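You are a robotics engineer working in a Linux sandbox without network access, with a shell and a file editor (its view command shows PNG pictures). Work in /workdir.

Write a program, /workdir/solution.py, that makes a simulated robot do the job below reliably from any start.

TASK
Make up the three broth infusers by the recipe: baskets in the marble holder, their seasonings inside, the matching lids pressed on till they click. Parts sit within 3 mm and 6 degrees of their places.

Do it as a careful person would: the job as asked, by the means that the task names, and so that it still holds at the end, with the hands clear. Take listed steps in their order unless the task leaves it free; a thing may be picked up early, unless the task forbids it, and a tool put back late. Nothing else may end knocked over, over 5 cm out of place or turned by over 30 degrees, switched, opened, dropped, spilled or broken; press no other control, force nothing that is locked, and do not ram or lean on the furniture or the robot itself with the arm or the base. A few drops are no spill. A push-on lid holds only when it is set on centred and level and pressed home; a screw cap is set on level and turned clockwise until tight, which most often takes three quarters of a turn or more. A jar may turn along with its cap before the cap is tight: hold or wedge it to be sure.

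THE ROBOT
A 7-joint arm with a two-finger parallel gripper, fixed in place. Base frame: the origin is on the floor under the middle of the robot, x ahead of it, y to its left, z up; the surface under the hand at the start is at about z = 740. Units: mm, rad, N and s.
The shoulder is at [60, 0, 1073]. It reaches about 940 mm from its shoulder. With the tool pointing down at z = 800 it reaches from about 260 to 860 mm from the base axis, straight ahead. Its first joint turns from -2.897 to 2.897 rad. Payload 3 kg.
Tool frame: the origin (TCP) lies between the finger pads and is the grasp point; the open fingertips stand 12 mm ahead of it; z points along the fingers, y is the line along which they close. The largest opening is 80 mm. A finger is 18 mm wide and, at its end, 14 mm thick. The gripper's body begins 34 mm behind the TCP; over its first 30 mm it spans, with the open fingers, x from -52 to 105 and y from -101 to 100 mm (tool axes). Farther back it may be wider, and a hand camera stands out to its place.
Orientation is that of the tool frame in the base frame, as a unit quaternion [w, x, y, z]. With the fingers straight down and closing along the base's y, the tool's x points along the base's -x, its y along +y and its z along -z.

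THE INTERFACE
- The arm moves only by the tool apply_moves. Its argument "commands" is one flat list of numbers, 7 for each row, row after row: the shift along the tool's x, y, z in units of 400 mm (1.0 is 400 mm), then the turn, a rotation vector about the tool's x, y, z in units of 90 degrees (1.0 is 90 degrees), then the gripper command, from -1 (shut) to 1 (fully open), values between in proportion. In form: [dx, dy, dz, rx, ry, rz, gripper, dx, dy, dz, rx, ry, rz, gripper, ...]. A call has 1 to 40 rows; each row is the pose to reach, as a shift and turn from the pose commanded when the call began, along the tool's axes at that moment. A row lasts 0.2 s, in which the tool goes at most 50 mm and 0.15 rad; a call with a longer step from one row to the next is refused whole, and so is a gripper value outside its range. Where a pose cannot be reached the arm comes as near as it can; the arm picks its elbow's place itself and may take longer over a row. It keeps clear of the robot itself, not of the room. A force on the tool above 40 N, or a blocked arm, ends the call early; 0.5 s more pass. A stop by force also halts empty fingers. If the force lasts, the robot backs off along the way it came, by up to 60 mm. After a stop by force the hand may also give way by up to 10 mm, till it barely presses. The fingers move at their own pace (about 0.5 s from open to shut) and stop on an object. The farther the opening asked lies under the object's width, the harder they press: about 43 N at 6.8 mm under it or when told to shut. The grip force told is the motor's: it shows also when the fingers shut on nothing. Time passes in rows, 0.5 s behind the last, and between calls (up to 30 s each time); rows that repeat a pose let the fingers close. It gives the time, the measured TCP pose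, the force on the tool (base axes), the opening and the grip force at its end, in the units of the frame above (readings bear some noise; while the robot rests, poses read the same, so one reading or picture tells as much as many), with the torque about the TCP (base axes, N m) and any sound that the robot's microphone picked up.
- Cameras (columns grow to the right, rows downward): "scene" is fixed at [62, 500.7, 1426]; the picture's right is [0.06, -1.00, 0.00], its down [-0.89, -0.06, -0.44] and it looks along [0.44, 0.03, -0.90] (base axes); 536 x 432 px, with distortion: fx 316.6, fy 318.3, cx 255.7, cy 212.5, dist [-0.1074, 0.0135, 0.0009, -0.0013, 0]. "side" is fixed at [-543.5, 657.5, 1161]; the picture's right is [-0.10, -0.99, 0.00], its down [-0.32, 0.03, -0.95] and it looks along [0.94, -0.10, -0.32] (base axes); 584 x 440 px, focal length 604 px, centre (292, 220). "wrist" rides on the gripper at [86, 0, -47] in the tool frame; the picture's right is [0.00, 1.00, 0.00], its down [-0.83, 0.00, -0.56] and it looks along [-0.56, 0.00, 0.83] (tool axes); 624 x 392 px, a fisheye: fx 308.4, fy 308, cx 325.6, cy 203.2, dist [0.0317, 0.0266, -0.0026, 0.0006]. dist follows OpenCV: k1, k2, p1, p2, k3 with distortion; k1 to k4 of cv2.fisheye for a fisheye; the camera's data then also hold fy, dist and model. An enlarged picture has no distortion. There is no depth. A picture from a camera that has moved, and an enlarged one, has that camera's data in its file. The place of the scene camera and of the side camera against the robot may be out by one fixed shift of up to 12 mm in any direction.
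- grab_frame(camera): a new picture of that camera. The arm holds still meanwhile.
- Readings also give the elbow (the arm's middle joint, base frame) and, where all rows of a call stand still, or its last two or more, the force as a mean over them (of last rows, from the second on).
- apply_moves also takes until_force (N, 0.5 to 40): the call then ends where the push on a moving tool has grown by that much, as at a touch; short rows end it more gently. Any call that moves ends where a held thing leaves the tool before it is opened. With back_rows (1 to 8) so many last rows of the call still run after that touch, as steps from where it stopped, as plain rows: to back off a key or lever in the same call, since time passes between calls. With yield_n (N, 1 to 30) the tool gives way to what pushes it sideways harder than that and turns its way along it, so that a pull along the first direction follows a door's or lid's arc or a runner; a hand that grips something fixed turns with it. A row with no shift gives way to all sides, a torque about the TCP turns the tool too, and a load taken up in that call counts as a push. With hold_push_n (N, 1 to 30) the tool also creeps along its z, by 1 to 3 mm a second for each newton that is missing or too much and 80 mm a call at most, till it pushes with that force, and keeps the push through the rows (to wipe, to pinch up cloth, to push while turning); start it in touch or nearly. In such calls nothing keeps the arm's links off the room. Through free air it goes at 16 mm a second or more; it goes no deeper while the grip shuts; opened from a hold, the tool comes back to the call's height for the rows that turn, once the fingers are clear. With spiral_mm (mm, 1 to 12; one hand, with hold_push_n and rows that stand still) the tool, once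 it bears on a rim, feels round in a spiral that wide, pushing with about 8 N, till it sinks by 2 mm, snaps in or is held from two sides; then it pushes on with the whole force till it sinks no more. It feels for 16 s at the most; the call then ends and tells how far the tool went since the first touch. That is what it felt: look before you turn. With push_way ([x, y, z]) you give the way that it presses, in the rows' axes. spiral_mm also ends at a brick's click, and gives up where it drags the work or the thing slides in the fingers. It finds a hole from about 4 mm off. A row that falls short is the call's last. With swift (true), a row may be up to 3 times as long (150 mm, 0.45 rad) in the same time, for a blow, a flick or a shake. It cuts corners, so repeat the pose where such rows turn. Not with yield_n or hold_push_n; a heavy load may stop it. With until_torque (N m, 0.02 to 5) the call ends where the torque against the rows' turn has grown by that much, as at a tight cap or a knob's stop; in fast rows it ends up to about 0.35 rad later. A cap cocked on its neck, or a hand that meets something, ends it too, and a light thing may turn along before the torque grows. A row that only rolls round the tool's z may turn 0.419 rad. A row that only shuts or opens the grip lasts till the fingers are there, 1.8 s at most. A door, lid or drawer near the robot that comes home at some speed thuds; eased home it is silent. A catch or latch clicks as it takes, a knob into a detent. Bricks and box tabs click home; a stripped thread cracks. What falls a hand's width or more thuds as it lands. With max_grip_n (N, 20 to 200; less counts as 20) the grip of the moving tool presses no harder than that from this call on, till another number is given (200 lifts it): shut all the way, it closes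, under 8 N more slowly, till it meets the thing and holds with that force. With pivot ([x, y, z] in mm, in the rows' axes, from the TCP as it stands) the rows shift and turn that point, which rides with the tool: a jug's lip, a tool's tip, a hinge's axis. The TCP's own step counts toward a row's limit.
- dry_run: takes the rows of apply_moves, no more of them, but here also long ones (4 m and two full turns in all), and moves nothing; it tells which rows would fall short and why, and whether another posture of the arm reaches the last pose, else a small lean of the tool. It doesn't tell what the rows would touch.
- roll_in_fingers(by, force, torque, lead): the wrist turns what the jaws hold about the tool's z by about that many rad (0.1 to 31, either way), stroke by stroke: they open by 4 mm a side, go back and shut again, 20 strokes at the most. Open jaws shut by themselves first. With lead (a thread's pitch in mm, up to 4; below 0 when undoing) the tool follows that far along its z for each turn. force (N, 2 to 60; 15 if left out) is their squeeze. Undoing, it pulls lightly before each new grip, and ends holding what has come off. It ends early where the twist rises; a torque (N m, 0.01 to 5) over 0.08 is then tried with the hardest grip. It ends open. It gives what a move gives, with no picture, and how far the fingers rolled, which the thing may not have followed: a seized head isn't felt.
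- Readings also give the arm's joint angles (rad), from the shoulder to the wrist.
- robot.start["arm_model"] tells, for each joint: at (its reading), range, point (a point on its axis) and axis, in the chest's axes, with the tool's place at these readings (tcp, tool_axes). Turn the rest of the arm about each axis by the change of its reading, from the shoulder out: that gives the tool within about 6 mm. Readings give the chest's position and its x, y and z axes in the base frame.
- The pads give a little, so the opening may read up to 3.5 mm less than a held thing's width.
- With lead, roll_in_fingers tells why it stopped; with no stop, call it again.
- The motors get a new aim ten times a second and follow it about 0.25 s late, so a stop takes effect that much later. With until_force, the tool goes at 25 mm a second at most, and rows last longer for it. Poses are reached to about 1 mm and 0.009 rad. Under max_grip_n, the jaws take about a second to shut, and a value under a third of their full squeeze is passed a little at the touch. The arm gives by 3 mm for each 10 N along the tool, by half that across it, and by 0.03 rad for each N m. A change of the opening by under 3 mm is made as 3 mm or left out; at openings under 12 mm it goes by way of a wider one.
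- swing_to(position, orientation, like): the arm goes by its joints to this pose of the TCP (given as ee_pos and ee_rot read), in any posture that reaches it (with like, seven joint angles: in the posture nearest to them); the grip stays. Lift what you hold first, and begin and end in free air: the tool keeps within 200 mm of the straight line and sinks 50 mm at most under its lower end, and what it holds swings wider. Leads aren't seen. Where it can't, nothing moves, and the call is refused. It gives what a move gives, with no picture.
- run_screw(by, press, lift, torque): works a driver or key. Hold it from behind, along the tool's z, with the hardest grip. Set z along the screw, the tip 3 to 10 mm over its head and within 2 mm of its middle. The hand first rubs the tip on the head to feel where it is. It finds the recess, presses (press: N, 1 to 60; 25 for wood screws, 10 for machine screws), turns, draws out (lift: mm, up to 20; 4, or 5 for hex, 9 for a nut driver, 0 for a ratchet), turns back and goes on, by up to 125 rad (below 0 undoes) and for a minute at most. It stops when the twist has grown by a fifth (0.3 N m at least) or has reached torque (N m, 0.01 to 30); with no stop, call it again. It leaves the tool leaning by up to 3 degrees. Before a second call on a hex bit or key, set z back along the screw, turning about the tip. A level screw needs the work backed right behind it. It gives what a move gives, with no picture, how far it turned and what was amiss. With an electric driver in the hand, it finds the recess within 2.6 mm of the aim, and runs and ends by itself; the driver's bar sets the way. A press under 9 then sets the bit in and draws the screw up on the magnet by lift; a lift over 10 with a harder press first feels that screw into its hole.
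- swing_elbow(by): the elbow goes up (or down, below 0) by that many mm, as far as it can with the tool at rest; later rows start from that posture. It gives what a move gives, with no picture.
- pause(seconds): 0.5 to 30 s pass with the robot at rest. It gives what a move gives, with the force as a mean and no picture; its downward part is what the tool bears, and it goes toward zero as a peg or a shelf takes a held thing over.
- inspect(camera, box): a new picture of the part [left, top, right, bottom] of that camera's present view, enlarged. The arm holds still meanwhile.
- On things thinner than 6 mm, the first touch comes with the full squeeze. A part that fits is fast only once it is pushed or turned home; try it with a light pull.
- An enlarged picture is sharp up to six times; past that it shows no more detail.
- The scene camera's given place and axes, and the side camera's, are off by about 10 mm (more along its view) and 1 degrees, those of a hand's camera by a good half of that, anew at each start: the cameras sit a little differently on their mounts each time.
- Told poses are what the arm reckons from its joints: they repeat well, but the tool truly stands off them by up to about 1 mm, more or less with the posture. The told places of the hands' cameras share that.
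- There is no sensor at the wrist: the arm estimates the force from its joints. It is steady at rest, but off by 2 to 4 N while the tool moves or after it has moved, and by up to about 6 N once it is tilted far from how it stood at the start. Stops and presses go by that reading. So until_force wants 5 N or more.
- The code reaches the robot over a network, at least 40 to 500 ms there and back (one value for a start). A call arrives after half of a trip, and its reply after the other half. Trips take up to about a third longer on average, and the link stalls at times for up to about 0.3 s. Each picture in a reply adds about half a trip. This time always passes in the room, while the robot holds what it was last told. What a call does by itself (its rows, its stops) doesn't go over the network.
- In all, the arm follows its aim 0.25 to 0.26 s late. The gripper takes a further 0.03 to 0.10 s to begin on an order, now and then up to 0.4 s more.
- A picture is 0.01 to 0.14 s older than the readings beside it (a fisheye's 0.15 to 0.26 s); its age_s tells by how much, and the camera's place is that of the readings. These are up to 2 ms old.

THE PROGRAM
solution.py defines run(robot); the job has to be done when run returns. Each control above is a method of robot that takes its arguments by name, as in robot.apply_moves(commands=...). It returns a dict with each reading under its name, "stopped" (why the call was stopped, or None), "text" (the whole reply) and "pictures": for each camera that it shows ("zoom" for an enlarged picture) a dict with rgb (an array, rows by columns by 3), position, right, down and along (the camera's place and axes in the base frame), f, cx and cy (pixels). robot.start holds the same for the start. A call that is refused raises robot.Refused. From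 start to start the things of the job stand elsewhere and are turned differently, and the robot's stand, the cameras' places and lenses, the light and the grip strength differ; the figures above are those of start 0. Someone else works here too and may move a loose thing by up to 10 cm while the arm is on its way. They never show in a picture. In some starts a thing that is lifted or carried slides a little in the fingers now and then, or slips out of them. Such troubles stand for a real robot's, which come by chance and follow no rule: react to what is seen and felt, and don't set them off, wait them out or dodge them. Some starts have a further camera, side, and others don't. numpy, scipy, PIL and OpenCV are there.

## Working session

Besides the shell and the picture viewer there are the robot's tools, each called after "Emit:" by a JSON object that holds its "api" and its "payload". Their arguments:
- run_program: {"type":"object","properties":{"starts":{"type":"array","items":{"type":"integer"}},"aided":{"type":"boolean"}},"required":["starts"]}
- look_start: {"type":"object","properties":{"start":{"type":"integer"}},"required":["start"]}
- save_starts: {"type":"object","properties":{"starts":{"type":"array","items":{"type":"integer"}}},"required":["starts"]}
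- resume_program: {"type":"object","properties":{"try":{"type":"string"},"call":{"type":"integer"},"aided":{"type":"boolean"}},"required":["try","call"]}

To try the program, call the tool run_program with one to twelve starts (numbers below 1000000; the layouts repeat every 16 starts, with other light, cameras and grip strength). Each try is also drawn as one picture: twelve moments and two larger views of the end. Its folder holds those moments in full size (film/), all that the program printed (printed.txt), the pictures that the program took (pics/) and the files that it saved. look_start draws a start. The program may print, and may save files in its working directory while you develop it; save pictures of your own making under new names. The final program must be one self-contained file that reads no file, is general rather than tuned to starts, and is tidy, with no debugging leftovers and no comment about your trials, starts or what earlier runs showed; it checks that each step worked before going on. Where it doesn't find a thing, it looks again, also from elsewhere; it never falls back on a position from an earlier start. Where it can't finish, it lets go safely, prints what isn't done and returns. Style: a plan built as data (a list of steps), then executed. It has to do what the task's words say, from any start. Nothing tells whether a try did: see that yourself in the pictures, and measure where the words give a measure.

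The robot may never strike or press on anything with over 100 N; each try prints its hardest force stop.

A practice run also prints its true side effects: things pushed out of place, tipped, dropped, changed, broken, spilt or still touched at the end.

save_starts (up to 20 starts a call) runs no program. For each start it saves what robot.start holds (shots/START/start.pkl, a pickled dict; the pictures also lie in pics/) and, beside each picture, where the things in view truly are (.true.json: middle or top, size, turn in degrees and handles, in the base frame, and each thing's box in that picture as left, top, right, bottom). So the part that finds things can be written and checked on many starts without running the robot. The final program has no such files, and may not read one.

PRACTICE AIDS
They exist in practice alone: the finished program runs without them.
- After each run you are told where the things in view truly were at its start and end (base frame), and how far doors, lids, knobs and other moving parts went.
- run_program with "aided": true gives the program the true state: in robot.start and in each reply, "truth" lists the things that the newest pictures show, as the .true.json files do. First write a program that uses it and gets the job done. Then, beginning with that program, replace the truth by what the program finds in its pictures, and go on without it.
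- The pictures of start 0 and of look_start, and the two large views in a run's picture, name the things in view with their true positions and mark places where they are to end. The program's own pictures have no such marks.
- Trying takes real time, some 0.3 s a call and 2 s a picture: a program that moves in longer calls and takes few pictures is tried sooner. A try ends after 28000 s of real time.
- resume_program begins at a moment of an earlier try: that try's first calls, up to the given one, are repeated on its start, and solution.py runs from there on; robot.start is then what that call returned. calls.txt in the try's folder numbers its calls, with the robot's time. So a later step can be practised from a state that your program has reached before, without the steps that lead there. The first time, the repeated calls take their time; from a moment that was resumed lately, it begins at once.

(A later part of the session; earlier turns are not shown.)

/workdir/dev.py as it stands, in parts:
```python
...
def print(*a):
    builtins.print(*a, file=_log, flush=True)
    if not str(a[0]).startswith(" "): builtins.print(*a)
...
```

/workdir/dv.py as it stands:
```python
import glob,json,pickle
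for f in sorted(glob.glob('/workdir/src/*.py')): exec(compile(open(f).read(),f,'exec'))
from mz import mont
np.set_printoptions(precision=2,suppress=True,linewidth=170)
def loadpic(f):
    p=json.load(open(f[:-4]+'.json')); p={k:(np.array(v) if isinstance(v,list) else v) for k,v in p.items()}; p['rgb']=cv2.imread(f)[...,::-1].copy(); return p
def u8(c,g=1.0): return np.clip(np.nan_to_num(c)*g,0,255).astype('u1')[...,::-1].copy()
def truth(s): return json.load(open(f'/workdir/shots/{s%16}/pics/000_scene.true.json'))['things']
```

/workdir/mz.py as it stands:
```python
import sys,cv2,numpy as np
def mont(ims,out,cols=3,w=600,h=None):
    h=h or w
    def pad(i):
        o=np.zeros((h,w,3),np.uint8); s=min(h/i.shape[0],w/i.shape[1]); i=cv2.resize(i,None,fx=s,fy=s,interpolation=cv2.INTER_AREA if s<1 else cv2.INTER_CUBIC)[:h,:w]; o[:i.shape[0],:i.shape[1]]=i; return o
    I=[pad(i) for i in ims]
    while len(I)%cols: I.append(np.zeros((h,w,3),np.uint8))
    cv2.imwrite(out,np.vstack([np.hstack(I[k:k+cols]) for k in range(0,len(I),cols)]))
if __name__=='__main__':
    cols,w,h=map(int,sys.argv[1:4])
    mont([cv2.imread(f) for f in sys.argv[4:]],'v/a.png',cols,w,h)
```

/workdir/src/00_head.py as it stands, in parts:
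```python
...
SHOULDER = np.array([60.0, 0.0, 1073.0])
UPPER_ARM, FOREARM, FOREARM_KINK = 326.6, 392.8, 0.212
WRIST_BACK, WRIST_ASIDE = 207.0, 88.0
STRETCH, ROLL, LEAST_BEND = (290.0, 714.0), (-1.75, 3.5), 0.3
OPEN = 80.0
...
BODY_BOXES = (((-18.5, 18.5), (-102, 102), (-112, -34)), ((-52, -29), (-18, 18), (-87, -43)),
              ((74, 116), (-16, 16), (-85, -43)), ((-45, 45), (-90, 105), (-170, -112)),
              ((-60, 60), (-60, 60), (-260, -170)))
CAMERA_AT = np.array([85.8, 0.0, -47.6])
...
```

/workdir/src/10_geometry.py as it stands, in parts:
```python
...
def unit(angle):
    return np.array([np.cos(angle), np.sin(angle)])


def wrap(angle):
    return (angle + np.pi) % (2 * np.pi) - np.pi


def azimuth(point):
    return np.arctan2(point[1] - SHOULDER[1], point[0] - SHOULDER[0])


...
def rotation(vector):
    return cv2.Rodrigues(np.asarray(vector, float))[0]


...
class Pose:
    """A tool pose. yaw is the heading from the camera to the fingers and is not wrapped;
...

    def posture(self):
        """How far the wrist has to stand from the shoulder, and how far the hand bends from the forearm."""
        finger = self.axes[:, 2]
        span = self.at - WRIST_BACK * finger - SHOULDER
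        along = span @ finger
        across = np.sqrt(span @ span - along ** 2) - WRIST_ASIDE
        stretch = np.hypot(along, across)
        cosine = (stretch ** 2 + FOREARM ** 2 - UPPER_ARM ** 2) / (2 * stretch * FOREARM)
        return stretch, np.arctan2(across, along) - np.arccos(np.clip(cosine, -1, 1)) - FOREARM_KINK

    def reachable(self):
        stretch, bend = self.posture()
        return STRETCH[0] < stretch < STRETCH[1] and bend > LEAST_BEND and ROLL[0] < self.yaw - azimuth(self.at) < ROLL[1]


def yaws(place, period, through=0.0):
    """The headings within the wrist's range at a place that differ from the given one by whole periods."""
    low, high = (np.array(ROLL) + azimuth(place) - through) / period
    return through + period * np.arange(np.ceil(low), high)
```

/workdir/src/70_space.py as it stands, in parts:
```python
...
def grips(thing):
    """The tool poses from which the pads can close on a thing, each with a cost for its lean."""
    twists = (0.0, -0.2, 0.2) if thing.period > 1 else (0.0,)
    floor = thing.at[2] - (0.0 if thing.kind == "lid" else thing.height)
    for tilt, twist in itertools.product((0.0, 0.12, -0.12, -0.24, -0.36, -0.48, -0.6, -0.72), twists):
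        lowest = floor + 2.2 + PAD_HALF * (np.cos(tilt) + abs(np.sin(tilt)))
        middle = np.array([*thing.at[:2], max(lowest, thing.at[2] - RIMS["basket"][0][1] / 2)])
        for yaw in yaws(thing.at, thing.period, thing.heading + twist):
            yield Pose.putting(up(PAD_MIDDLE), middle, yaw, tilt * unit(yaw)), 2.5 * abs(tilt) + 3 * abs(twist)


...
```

```bash
cd /workdir && cat > ik.py <<'E'
from dv import *
S=pickle.load(open('shots/0/start.pkl','rb')); M={k:np.array(v) for k,v in S['arm_model'].items()}
def fk(q):
    R=np.eye(3); t=np.zeros(3)
    for i in range(7):
        r=rotation(M['axis'][i]*(q[i]-M['at'][i])); p=M['point'][i]; t=t+R@(p-r@p); R=R@r
    return R@M['tcp']+t+[0,0,1072.9], R@M['tool_axes'].T
def ik(P,q3=0.0):
    az=azimuth(P.at)
    def res(x):
        q=np.r_[x[:2],q3,x[2:]]; p,R=fk(q); return np.r_[p-P.at,200*Rotation.from_matrix(R.T@P.axes).as_rotvec()]
    r=least_squares(res,[az,0.7,1.2,0,1.0,az-P.yaw]); return np.r_[r.x[:2],q3,r.x[2:]],np.abs(r.fun).max()
if __name__=='__main__':
    for rad,z in ((850,768),(700,800),(600,1000)):
      for tilt in (-0.3,-0.6):
        for yaw in (-1.7,1.6,2.3,3.0,3.5):
            P=Pose(np.array([60+rad,0,z]),yaw,tilt*unit(yaw)); q,e=ik(P)
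            if e<1: print(rad,tilt,yaw,q,'q7+yaw %.2f'%(q[6]+yaw),np.array(P.posture()))
E
python ik.py
```

```text
850 -0.3 3.0 [ 0.01  1.43  0.    0.6  -0.06  0.82 -2.96] q7+yaw 0.04 [717.74   0.81]
850 -0.3 3.5 [-0.02  1.5   0.    0.47  0.14  0.9  -3.59] q7+yaw -0.09 [720.41   0.9 ]
850 -0.6 2.3 [ 0.06  1.38  0.    0.72 -0.69  0.77 -1.8 ] q7+yaw 0.50 [711.65   0.69]
850 -0.6 3.0 [-0.01  1.25  0.    1.07 -0.31  0.24 -2.73] q7+yaw 0.27 [686.2    0.22]
850 -0.6 3.5 [ 0.01  1.26  0.    1.01  0.59  0.36 -4.  ] q7+yaw -0.50 [689.69   0.3 ]
700 -0.3 -1.7 [-0.05  0.82  0.    1.57  0.43  0.78  1.34] q7+yaw -0.36 [611.5    0.73]
700 -0.3 1.6 [ 0.05  0.83  0.    1.54 -0.42  0.82 -1.25] q7+yaw 0.35 [617.28   0.78]
700 -0.3 2.3 [ 0.02  0.77  0.    1.71 -0.48  0.51 -1.88] q7+yaw 0.42 [581.37   0.46]
700 -0.3 3.0 [-0.01  0.75  0.    1.81 -0.14  0.29 -2.87] q7+yaw 0.13 [564.43   0.28]
700 -0.3 3.5 [ 0.01  0.75  0.    1.79  0.32  0.33 -3.78] q7+yaw -0.28 [567.14   0.31]
700 -0.6 -1.7 [-0.11  0.86  0.    1.52  0.79  0.92  1.05] q7+yaw -0.65 [614.64   0.75]
700 -0.6 1.6 [ 0.12  0.89  0.    1.46 -0.73  1.   -1.  ] q7+yaw 0.60 [625.75   0.85]
700 -0.6 2.3 [ 0.03  0.76  0.    1.74 -1.14  0.49 -1.28] q7+yaw 1.02 [558.9    0.22]
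700 -0.6 3.5 [ 0.08  0.77  0.    1.76  1.41  0.16 -4.78] q7+yaw -1.28 [536.62  -0.1 ]
600 -0.3 -1.7 [-0.07  0.22  0.    1.98  0.37  0.95  1.41] q7+yaw -0.29 [521.99   0.9 ]
600 -0.3 1.6 [ 0.07  0.24  0.    1.95 -0.36  0.99 -1.32] q7+yaw 0.28 [528.53   0.95]
600 -0.3 2.3 [ 0.04  0.16  0.    2.12 -0.36  0.71 -2.  ] q7+yaw 0.30 [486.86   0.67]
600 -0.3 3.0 [ 0.    0.12  0.    2.21 -0.09  0.52 -2.93] q7+yaw 0.07 [465.99   0.51]
600 -0.3 3.5 [-0.01  0.13  0.    2.19  0.21  0.55 -3.67] q7+yaw -0.17 [469.42   0.54]
600 -0.6 -1.7 [-0.15  0.25  0.    1.97  0.71  1.06  1.15] q7+yaw -0.55 [517.8    0.88]
600 -0.6 1.6 [ 0.15  0.28  0.    1.92 -0.67  1.13 -1.09] q7+yaw 0.51 [530.3    0.96]
600 -0.6 2.3 [ 0.06  0.13  0.    2.2  -0.89  0.61 -1.55] q7+yaw 0.75 [451.45   0.4 ]
600 -0.6 3.0 [-0.06  0.1   0.    2.36 -0.55  0.09 -2.53] q7+yaw 0.47 [414.37   0.05]
600 -0.6 3.5 [ 0.05  0.1   0.    2.31  0.85  0.23 -4.24] q7+yaw -0.74 [420.19   0.12]
```

```bash
cd /workdir && python - <<'E'
s=open('src/10_geometry.py').read()
a=s.index('    def posture(self):'); b=s.index('def yaws(')
s=s[:a]+'''    def posture(self):
        """With the elbow up: the wrist's distance from the shoulder, its bend and the last joint's roll."""
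        axes = self.axes
        finger = axes[:, 2]
        forearm = hub = self.at - WRIST_BACK * finger - SHOULDER
        for _ in range(4):
            aside = forearm - (forearm @ finger) * finger
            wrist = hub - WRIST_ASIDE * aside / np.linalg.norm(aside)
            stretch = np.linalg.norm(wrist)
            cosine = min(1.0, (stretch ** 2 + FOREARM ** 2 - UPPER_ARM ** 2) / (2 * stretch * FOREARM))
            rise = np.arcsin(wrist[2] / stretch) - np.arccos(cosine) - FOREARM_KINK
            forearm = np.r_[np.cos(rise) * unit(np.arctan2(wrist[1], wrist[0])), np.sin(rise)]
        x, y, z = forearm @ axes
        upright_roll = self.yaw - azimuth(self.at)
        return stretch, np.arccos(z), upright_roll + wrap(np.arctan2(-y, -x) - upright_roll)

    def reachable(self):
        stretch, bend, roll = self.posture()
        return (STRETCH[0] < stretch < STRETCH[1] and bend > LEAST_BEND and ROLL[0] < roll < ROLL[1]
                and abs(roll - self.yaw + azimuth(self.at)) < 0.9)


'''+s[b:]
open('src/10_geometry.py','w').write(s)
s=open('src/00_head.py').read()
s=s.replace("(-1.75, 3.5), 0.3","(-1.85, 3.5), 0.3").replace("((74, 116), (-16, 16), (-85, -43)), ((-45, 45), (-90, 105), (-170, -112)),\n              ((-60","((74, 116), (-16, 16), (-85, -54)), ((84, 104), (-16, 16), (-54, -42)),\n              ((-45, 45), (-90, 105), (-170, -112)), ((-60")
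open('src/00_head.py','w').write(s)
s=open('src/70_space.py').read()
s=s.replace("twists = (0.0, -0.2, 0.2) if thing.period > 1 else (0.0,)","twists = 0.15 * np.arange(-3, 4) if thing.period > 2 else 0.15 * np.arange(-5, 6) if thing.period > 1 else (0, 0.13)")
s=s.replace("(0.0, 0.12, -0.12, -0.24, -0.36, -0.48, -0.6, -0.72)","0.1 * np.arange(-7, 4)").replace("2.5 * abs(tilt) + 3 * abs(twist)","2.5 * abs(tilt) + 3 * abs(twist) * (thing.period > 1)")
open('src/70_space.py','w').write(s)
s=open('ik.py').read()
s=s.replace("for yaw in (-1.7,1.6,2.3,3.0,3.5)","for yaw in (-1.7,2.3,3.3)").replace("((850,768),(700,800),(600,1000))","((850,768),(700,800))")
open('ik.py','w').write(s)
E
python ik.py; python t14.py | grep -E "cube|red|yellow|shallot"
```

```text
850 -0.3 3.3 [-0.01  1.43  0.    0.6   0.07  0.82 -3.35] q7+yaw -0.05 [717.88   0.82   3.35]
850 -0.6 2.3 [ 0.06  1.38  0.    0.72 -0.69  0.77 -1.8 ] q7+yaw 0.50 [713.69   0.77   1.8 ]
850 -0.6 3.3 [ 0.01  1.25  0.    1.06  0.34  0.24 -3.59] q7+yaw -0.29 [688.07   0.25   3.58]
700 -0.3 -1.7 [-0.05  0.82  0.    1.57  0.43  0.78  1.34] q7+yaw -0.36 [614.48   0.78  -1.34]
700 -0.3 2.3 [ 0.02  0.77  0.    1.71 -0.48  0.51 -1.88] q7+yaw 0.42 [585.73   0.51   1.88]
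700 -0.3 3.3 [ 0.01  0.75  0.    1.81  0.16  0.29 -3.44] q7+yaw -0.14 [565.14   0.29   3.44]
700 -0.6 -1.7 [-0.11  0.86  0.    1.52  0.79  0.92  1.05] q7+yaw -0.65 [623.05   0.92  -1.05]
700 -0.6 2.3 [ 0.03  0.76  0.    1.74 -1.14  0.49 -1.28] q7+yaw 1.02 [582.73   0.5    1.3 ]
cube  [-216.    5.] cost 0.8 n 170 yaw -0.80 tilt 0.10 str 688 20.0 0.2
cube  [-337.    6.] cost 3.8 n 3 yaw 3.33 tilt -0.40 str 702 12.0 0.1
cube  [-276.    6.] cost 1.7 n 76 yaw 2.27 tilt -0.30 str 700 20.0 0.1
shallot  [-337.  -54.] cost 1.3 n 27 yaw 0.44 tilt 0.10 str 702 20.0 0.1
lid red [288. -86.] cost 0.6 n 193 yaw -1.35 tilt 0.00 str 532 20.0 0.2
basket yellow [202.   3.] cost 0.6 n 372 yaw -1.76 tilt 0.00 str 604 20.0 0.3
basket red [130. 136.] cost 2.0 n 7 yaw 0.76 tilt 0.30 str 697 12.0 0.1
lid yellow [284. 111.] cost 1.1 n 102 yaw 2.78 tilt -0.20 str 689 20.0 0.1
cube  [-326.   50.] cost 5.6 n 2 yaw 3.26 tilt -0.60 str 709 6.0 0.1
cube  [-207.   30.] cost 1.2 n 121 yaw 2.30 tilt -0.20 str 693 20.0 0.1
cube  [-267.   40.] cost 2.6 n 38 yaw 0.62 tilt 0.30 str 712 12.0 0.1
shallot  [-336.   -9.] cost 2.2 n 13 yaw 3.36 tilt -0.30 str 699 20.0 0.0
lid red [ 284. -159.] cost 0.8 n 193 yaw -1.85 tilt -0.10 str 463 20.0 0.2
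basket yellow [219.  -7.] cost 0.6 n 288 yaw -1.74 tilt 0.00 str 597 20.0 0.3
basket red [208.  77.] cost 0.6 n 205 yaw -1.76 tilt 0.00 str 679 20.0 0.2
lid yellow [334. 130.] cost 1.6 n 38 yaw 2.96 tilt -0.40 str 689 20.0 0.1
```

```bash
cd /workdir && cat build.sh && wc -l src/*.py dev.py && cat src/00_head.py src/10_geometry.py src/20_arm.py
```

```text
#!/bin/sh
cd /workdir
if [ "$1" = final ]; then cat src/*.py > solution.py; else cat src/*.py dev.py $1 > solution.py; fi
python -m py_compile solution.py
   91 src/00_head.py
  145 src/10_geometry.py
   62 src/20_arm.py
   90 src/30_view.py
   46 src/40_fit.py
   58 src/45_holder.py
   41 src/50_parts.py
   66 src/55_room.py
   64 src/60_seasonings.py
  172 src/70_space.py
  340 src/80_cook.py
   34 dev.py
 1209 total
"""Makes up three broth infusers: baskets into the marble holder, seasonings in, lids on.

Everything is found with the hand camera. Lengths are in mm, angles in rad, forces in N.
"""
import itertools
from dataclasses import dataclass, field

import cv2
import numpy as np
from scipy.ndimage import gaussian_filter1d
from scipy.optimize import least_squares
from scipy.spatial.transform import Rotation


@dataclass(frozen=True)
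class Step:
    action: str
    kind: str
    colour: str
    corner: tuple = (0, 0)

    def __str__(self):
        return f"{self.action} the {self.kind} of the {self.colour} infuser"


# The recipe card's steps. A corner is where the card draws a seasoning in its basket: (right, back).
COLOURS = ("green", "red", "yellow")
FILLINGS = {"yellow": ("spring onion", "lime", "ginger"),
            "red": ("chilli", "lemongrass", "garlic"),
            "green": ("shallot", "mushroom", "carrot")}
PLAN = [*(Step("seat", "basket", colour) for colour in COLOURS),
        *(Step("add", "cube", colour, (1, 1)) for colour in COLOURS),
        *(Step("add", kind, colour, corner) for colour, kinds in FILLINGS.items()
          for kind, corner in zip(kinds, ((1, -1), (-1, -1), (-1, 1)))),
        *(Step("press", "lid", colour) for colour in COLOURS)]
ATTEMPTS = 5

# The arm and the hand. The hand's boxes are x, y and z ranges in the tool frame; a finger's y starts at its pad.
SHOULDER = np.array([60.0, 0.0, 1073.0])
UPPER_ARM, FOREARM, FOREARM_KINK = 326.6, 392.8, 0.212
WRIST_BACK, WRIST_ASIDE = 207.0, 88.0
STRETCH, ROLL, LEAST_BEND = (290.0, 714.0), (-1.85, 3.5), 0.3
OPEN = 80.0
PAD_MIDDLE, PAD_HALF = 3.0, 9.0
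FINGER_BOXES = (((-9, 9), (0, 14), (-6, 12)), ((-10.5, 10.5), (6, 26), (-34, -6)))
BODY_BOXES = (((-18.5, 18.5), (-102, 102), (-112, -34)), ((-52, -29), (-18, 18), (-87, -43)),
              ((74, 116), (-16, 16), (-85, -54)), ((84, 104), (-16, 16), (-54, -42)),
              ((-45, 45), (-90, 105), (-170, -112)), ((-60, 60), (-60, 60), (-260, -170)))
CAMERA_AT = np.array([85.8, 0.0, -47.6])
CAMERA_AXES = np.array([[0.0, -0.8277, -0.5612], [1.0, 0.0, 0.0], [0.0, -0.5612, 0.8277]])

# The kit. The holder's frame lies on its top, in the middle well.
TABLE = 740.0
BOARD_TOP, HOLDER_TOP, WELL_FLOOR = TABLE + 12, TABLE + 30, TABLE + 9
HOLDER_U, HOLDER_V = (-141.0, 141.0), (-73.0, 49.0)
WELL_U = {"yellow": -92.0, "red": 0.0, "green": 92.0}
LABEL_V, LABEL_HALF = -54.0, np.array([42.8, 17.25, 0.0])
CARD_LEAN, CARD_WIDTH, CARD_LENGTH = np.radians(30), 420.0, 305.0
CLUTTER_HEIGHT = 125.0
# Coloured rims: radius, depth and facing (out or in) of each wall; height of the rim's top over the foot.
RIMS = {"basket": ((29.2, 11.0, 1), (26.8, 9.0, -1)), "lid": ((29.5, 3.0, 1),)}
RIM_HEIGHT = {"basket": 55.0, "lid": 10.0}
KNOB_WIDTH, KNOB_HEIGHT = 16.0, 20.0
# Shape, size and shade (log of red/green, of blue/green and of lightness, all against the marble).
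SEASONINGS = {
    "cube": ("block", (15, 15, 15), (0.33, -0.67, -0.9)),
    "ginger": ("log", (21, 16, 15), (0.16, -0.27, -0.4)),
    "lime": ("block", (18, 18, 15), (-0.28, -1.12, -1.06)),
    "spring onion": ("log", (22, 16, 15), (-0.5, -0.6, -1.0)),
    "garlic": ("egg", (24, 17, 15), (0.02, -0.08, 0.0)),
    "lemongrass": ("log", (22, 16, 15), (0.02, -0.38, -0.15)),
    "chilli": ("egg", (22, 18, 17), (1.35, -0.18, -1.15)),
    "carrot": ("drum", (20, 20, 15), (0.7, -1.08, -0.75)),
    "mushroom": ("egg", (21, 21, 15), (0.33, -0.23, -1.29)),
    "shallot": ("egg", (24, 16, 16), (0.61, 0.52, -0.75)),
}
ROUND_ABOUT = {"block": ([0], [1], [2]), "log": ([0], [1, 2]), "drum": ([0, 1], [2]), "egg": ([0, 1, 2],)}
GROUNDS = {"board": (-0.03, 0.07, -1.25), "table": (-0.15, -0.08, -0.4), "shadow": (-0.14, -0.07, -1.0),
           "marble": (0.0, 0.0, -0.2), "print": (0.0, -0.03, -0.75)}
PALE = ("garlic", "marble", "print")

# Clearances that the planner tells apart, and the height over a grip from which the hand looks at it.
MARGINS, HOVER = (1.5, 6.0, 12.0, 20.0), 45.0
# Views of the holder: target in its frame, turn from its back, tilt and distance.
HOLDER_VIEWS = (((0, -35, 0), -1.3, 0.0, 300), ((40, 30, 10), 0.0, 0.1, 350), ((-90, 30, 10), 0.0, 0.1, 350),
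                ((0, -70, 0), 0.0, -0.3, 230), ((0, -35, 0), 1.3, 0.0, 300), ((20, -35, 0), 2.2, -0.3, 280),
                ((0, -10, 0), 3.0, -0.45, 280))
# Places to look down on, in the holder's frame.
LOOKOUTS = ((270, -130), (270, 60), (-290, -70), (0, -170), (200, -320), (430, -60), (-250, -290), (-460, -120))


# ---------------------------------------------------------------- geometry

def unit(angle):
    return np.array([np.cos(angle), np.sin(angle)])


def wrap(angle):
    return (angle + np.pi) % (2 * np.pi) - np.pi


def azimuth(point):
    return np.arctan2(point[1] - SHOULDER[1], point[0] - SHOULDER[0])


def apart(first, second):
    """The level distance between two places."""
    return np.linalg.norm((first - second)[..., :2], axis=-1)


def rotation(vector):
    return cv2.Rodrigues(np.asarray(vector, float))[0]


def up(height):
    return np.array([0.0, 0.0, height])


def circle(count):
    angles = np.arange(count) * 2 * np.pi / count
    return np.stack([np.cos(angles), np.sin(angles), 0 * angles], 1)


def box_points(ranges, spacing):
    """Points on the faces of a box."""
    sides = [np.linspace(low, high, int(np.ceil((high - low) / spacing)) + 1) for low, high in ranges]
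    points = np.stack(np.meshgrid(*sides), -1).reshape(-1, 3)
    return points[(points[:, :, None] == np.array(ranges)).any((1, 2))]


@dataclass
class Frame:
    """An upright frame: u runs to the right, v to the back, as seen from the robot."""
    origin: np.ndarray
    angle: float = 0.0

    def world(self, local):
        return np.asarray(local, float) @ rotation(up(self.angle)).T + self.origin

    def local(self, world):
        return (np.asarray(world, float) - self.origin) @ rotation(up(self.angle))

    def grid(self, half, cell):
        """The middles of square cells on the frame's level plane."""
        u, v = np.meshgrid(np.arange(-half[0], half[0] + 0.01, cell), np.arange(-half[1], half[1] + 0.01, cell))
        return self.world(np.stack([u, v, 0 * u], -1))


@dataclass
class Slab:
    """A rectangle on the level plane of a frame."""
    frame: Frame
    u: tuple
    v: tuple

    def covers(self, points, margin=0.0):
        u, v, _ = np.moveaxis(self.frame.local(points), -1, 0)
        return (self.u[0] - margin < u) & (u < self.u[1] + margin) & (self.v[0] - margin < v) & (v < self.v[1] + margin)


@dataclass
class Pose:
    """A tool pose. yaw is the heading from the camera to the fingers and is not wrapped;
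    lean is the level direction in which the fingers point, with the angle as its length."""
    at: np.ndarray
    yaw: float
    lean: np.ndarray = field(default_factory=lambda: np.zeros(2))

    @classmethod
    def of(cls, at, axes, near_yaw):
        level = axes[:2, 2]
        lean = level / max(np.linalg.norm(level), 1e-9) * np.arccos(np.clip(-axes[2, 2], -1, 1))
        upright = rotation([lean[1], -lean[0], 0]).T @ axes
        yaw = np.arctan2(-upright[1, 0], -upright[0, 0])
        return cls(np.array(at, float), near_yaw + wrap(yaw - near_yaw), lean)

    @classmethod
    def putting(cls, point, place, yaw, lean):
        """The pose that has a point of the tool frame at the place."""
        return cls(place - cls(np.zeros(3), yaw, lean).world(point), yaw, lean)

    @property
    def axes(self):
        return rotation([self.lean[1], -self.lean[0], 0]) @ rotation(up(self.yaw)) @ np.diag([-1.0, 1.0, -1.0])

    def world(self, local):
        return local @ self.axes.T + self.at

    def local(self, world):
        return (world - self.at) @ self.axes

    def shifted(self, by):
        return Pose(self.at + by, self.yaw, self.lean)

    def raised_to(self, z):
        return self.shifted(up(z - self.at[2]))

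    def towards(self, other, share):
        return Pose(self.at + share * (other.at - self.at), self.yaw + share * (other.yaw - self.yaw),
                    self.lean + share * (other.lean - self.lean))

    def turn_to(self, other):
        return abs(other.yaw - self.yaw) + np.linalg.norm(other.lean - self.lean)

    def line_to(self, other, step, turn=0.14):
        count = int(np.ceil(max(np.linalg.norm(other.at - self.at) / step, self.turn_to(other) / turn, 1)))
        return [self.towards(other, (k + 1) / count) for k in range(count)]

    def posture(self):
        """With the elbow up: the wrist's distance from the shoulder, its bend and the last joint's roll."""
        axes = self.axes
        finger = axes[:, 2]
        forearm = hub = self.at - WRIST_BACK * finger - SHOULDER
        for _ in range(4):
            aside = forearm - (forearm @ finger) * finger
            wrist = hub - WRIST_ASIDE * aside / np.linalg.norm(aside)
            stretch = np.linalg.norm(wrist)
            cosine = min(1.0, (stretch ** 2 + FOREARM ** 2 - UPPER_ARM ** 2) / (2 * stretch * FOREARM))
            rise = np.arcsin(wrist[2] / stretch) - np.arccos(cosine) - FOREARM_KINK
            forearm = np.r_[np.cos(rise) * unit(np.arctan2(wrist[1], wrist[0])), np.sin(rise)]
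        x, y, z = forearm @ axes
        upright_roll = self.yaw - azimuth(self.at)
        return stretch, np.arccos(z), upright_roll + wrap(np.arctan2(-y, -x) - upright_roll)

    def reachable(self):
        stretch, bend, roll = self.posture()
        return (STRETCH[0] < stretch < STRETCH[1] and bend > LEAST_BEND and ROLL[0] < roll < ROLL[1]
                and abs(roll - self.yaw + azimuth(self.at)) < 0.9)


def yaws(place, period, through=0.0):
    """The headings within the wrist's range at a place that differ from the given one by whole periods."""
    low, high = (np.array(ROLL) + azimuth(place) - through) / period
    return through + period * np.arange(np.ceil(low), high)


# ---------------------------------------------------------------- the arm

class Trouble(Exception):
    """A step did not go as planned."""


class Arm:
    """Moves the tool through absolute poses and keeps the last readings."""

    def __init__(self, robot):
        self.robot = robot
        self.reply = robot.start
        self.jaws = OPEN
        self.aim = Pose(np.zeros(3), azimuth(robot.start["ee_pos"]))
        self.aim = self.pose

    @property
    def pose(self):
        w, x, y, z = self.reply["ee_rot"]
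        return Pose.of(self.reply["ee_pos"], Rotation.from_quat([x, y, z, w]).as_matrix(), self.aim.yaw)

    @property
    def opening(self):
        return self.reply["opening"]

    def send(self, rows, **options):
        """One call. Returns whether it ran to its end."""
        axes, commands = self.aim.axes, []
        for row in rows:
            turn = Rotation.from_matrix(axes.T @ row.axes).as_rotvec()
            commands += [*((row.at - self.aim.at) @ axes / 400), *(turn / (np.pi / 2)), self.jaws / 40 - 1]
        self.reply = self.robot.apply_moves(commands=[float(value) for value in commands], **options)
        arrived = not self.reply["stopped"] and "out of reach" not in self.reply["text"]
        self.aim = rows[-1] if arrived else self.pose
        return arrived

    def move(self, *goals, jaws=None, step=45.0, settle=0, **options):
        """Goes through the goals in straight lines. Returns whether it arrived."""
        self.jaws = self.jaws if jaws is None else float(np.clip(jaws, 0, OPEN))
        rows = [row for start, goal in zip((self.aim, *goals), goals) for row in start.line_to(goal, step)]
        rows += rows[-1:] * settle
        while rows:
            count = next((k for k, row in enumerate(rows[:40]) if self.aim.turn_to(row) > 2.5), 40)
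            if not self.send(rows[:count], **options):
                return False
            rows = rows[count:]
        return True

    def go(self, *goals, **options):
        """A move that has to arrive."""
        if not self.move(*goals, **options):
            raise Trouble(self.reply["stopped"] or "the arm fell short")


def finger_points(opening, spacing=5.0):
    """Points on each box of each finger, in the tool frame."""
    return [(box_points(box, spacing) + [0, opening / 2, 0]) * [1, side, 1] for box in FINGER_BOXES for side in (1, -1)]


BODY_POINTS = np.vstack([box_points(box, 14.0 if box[2][1] > -100 else 30.0) for box in BODY_BOXES])
```

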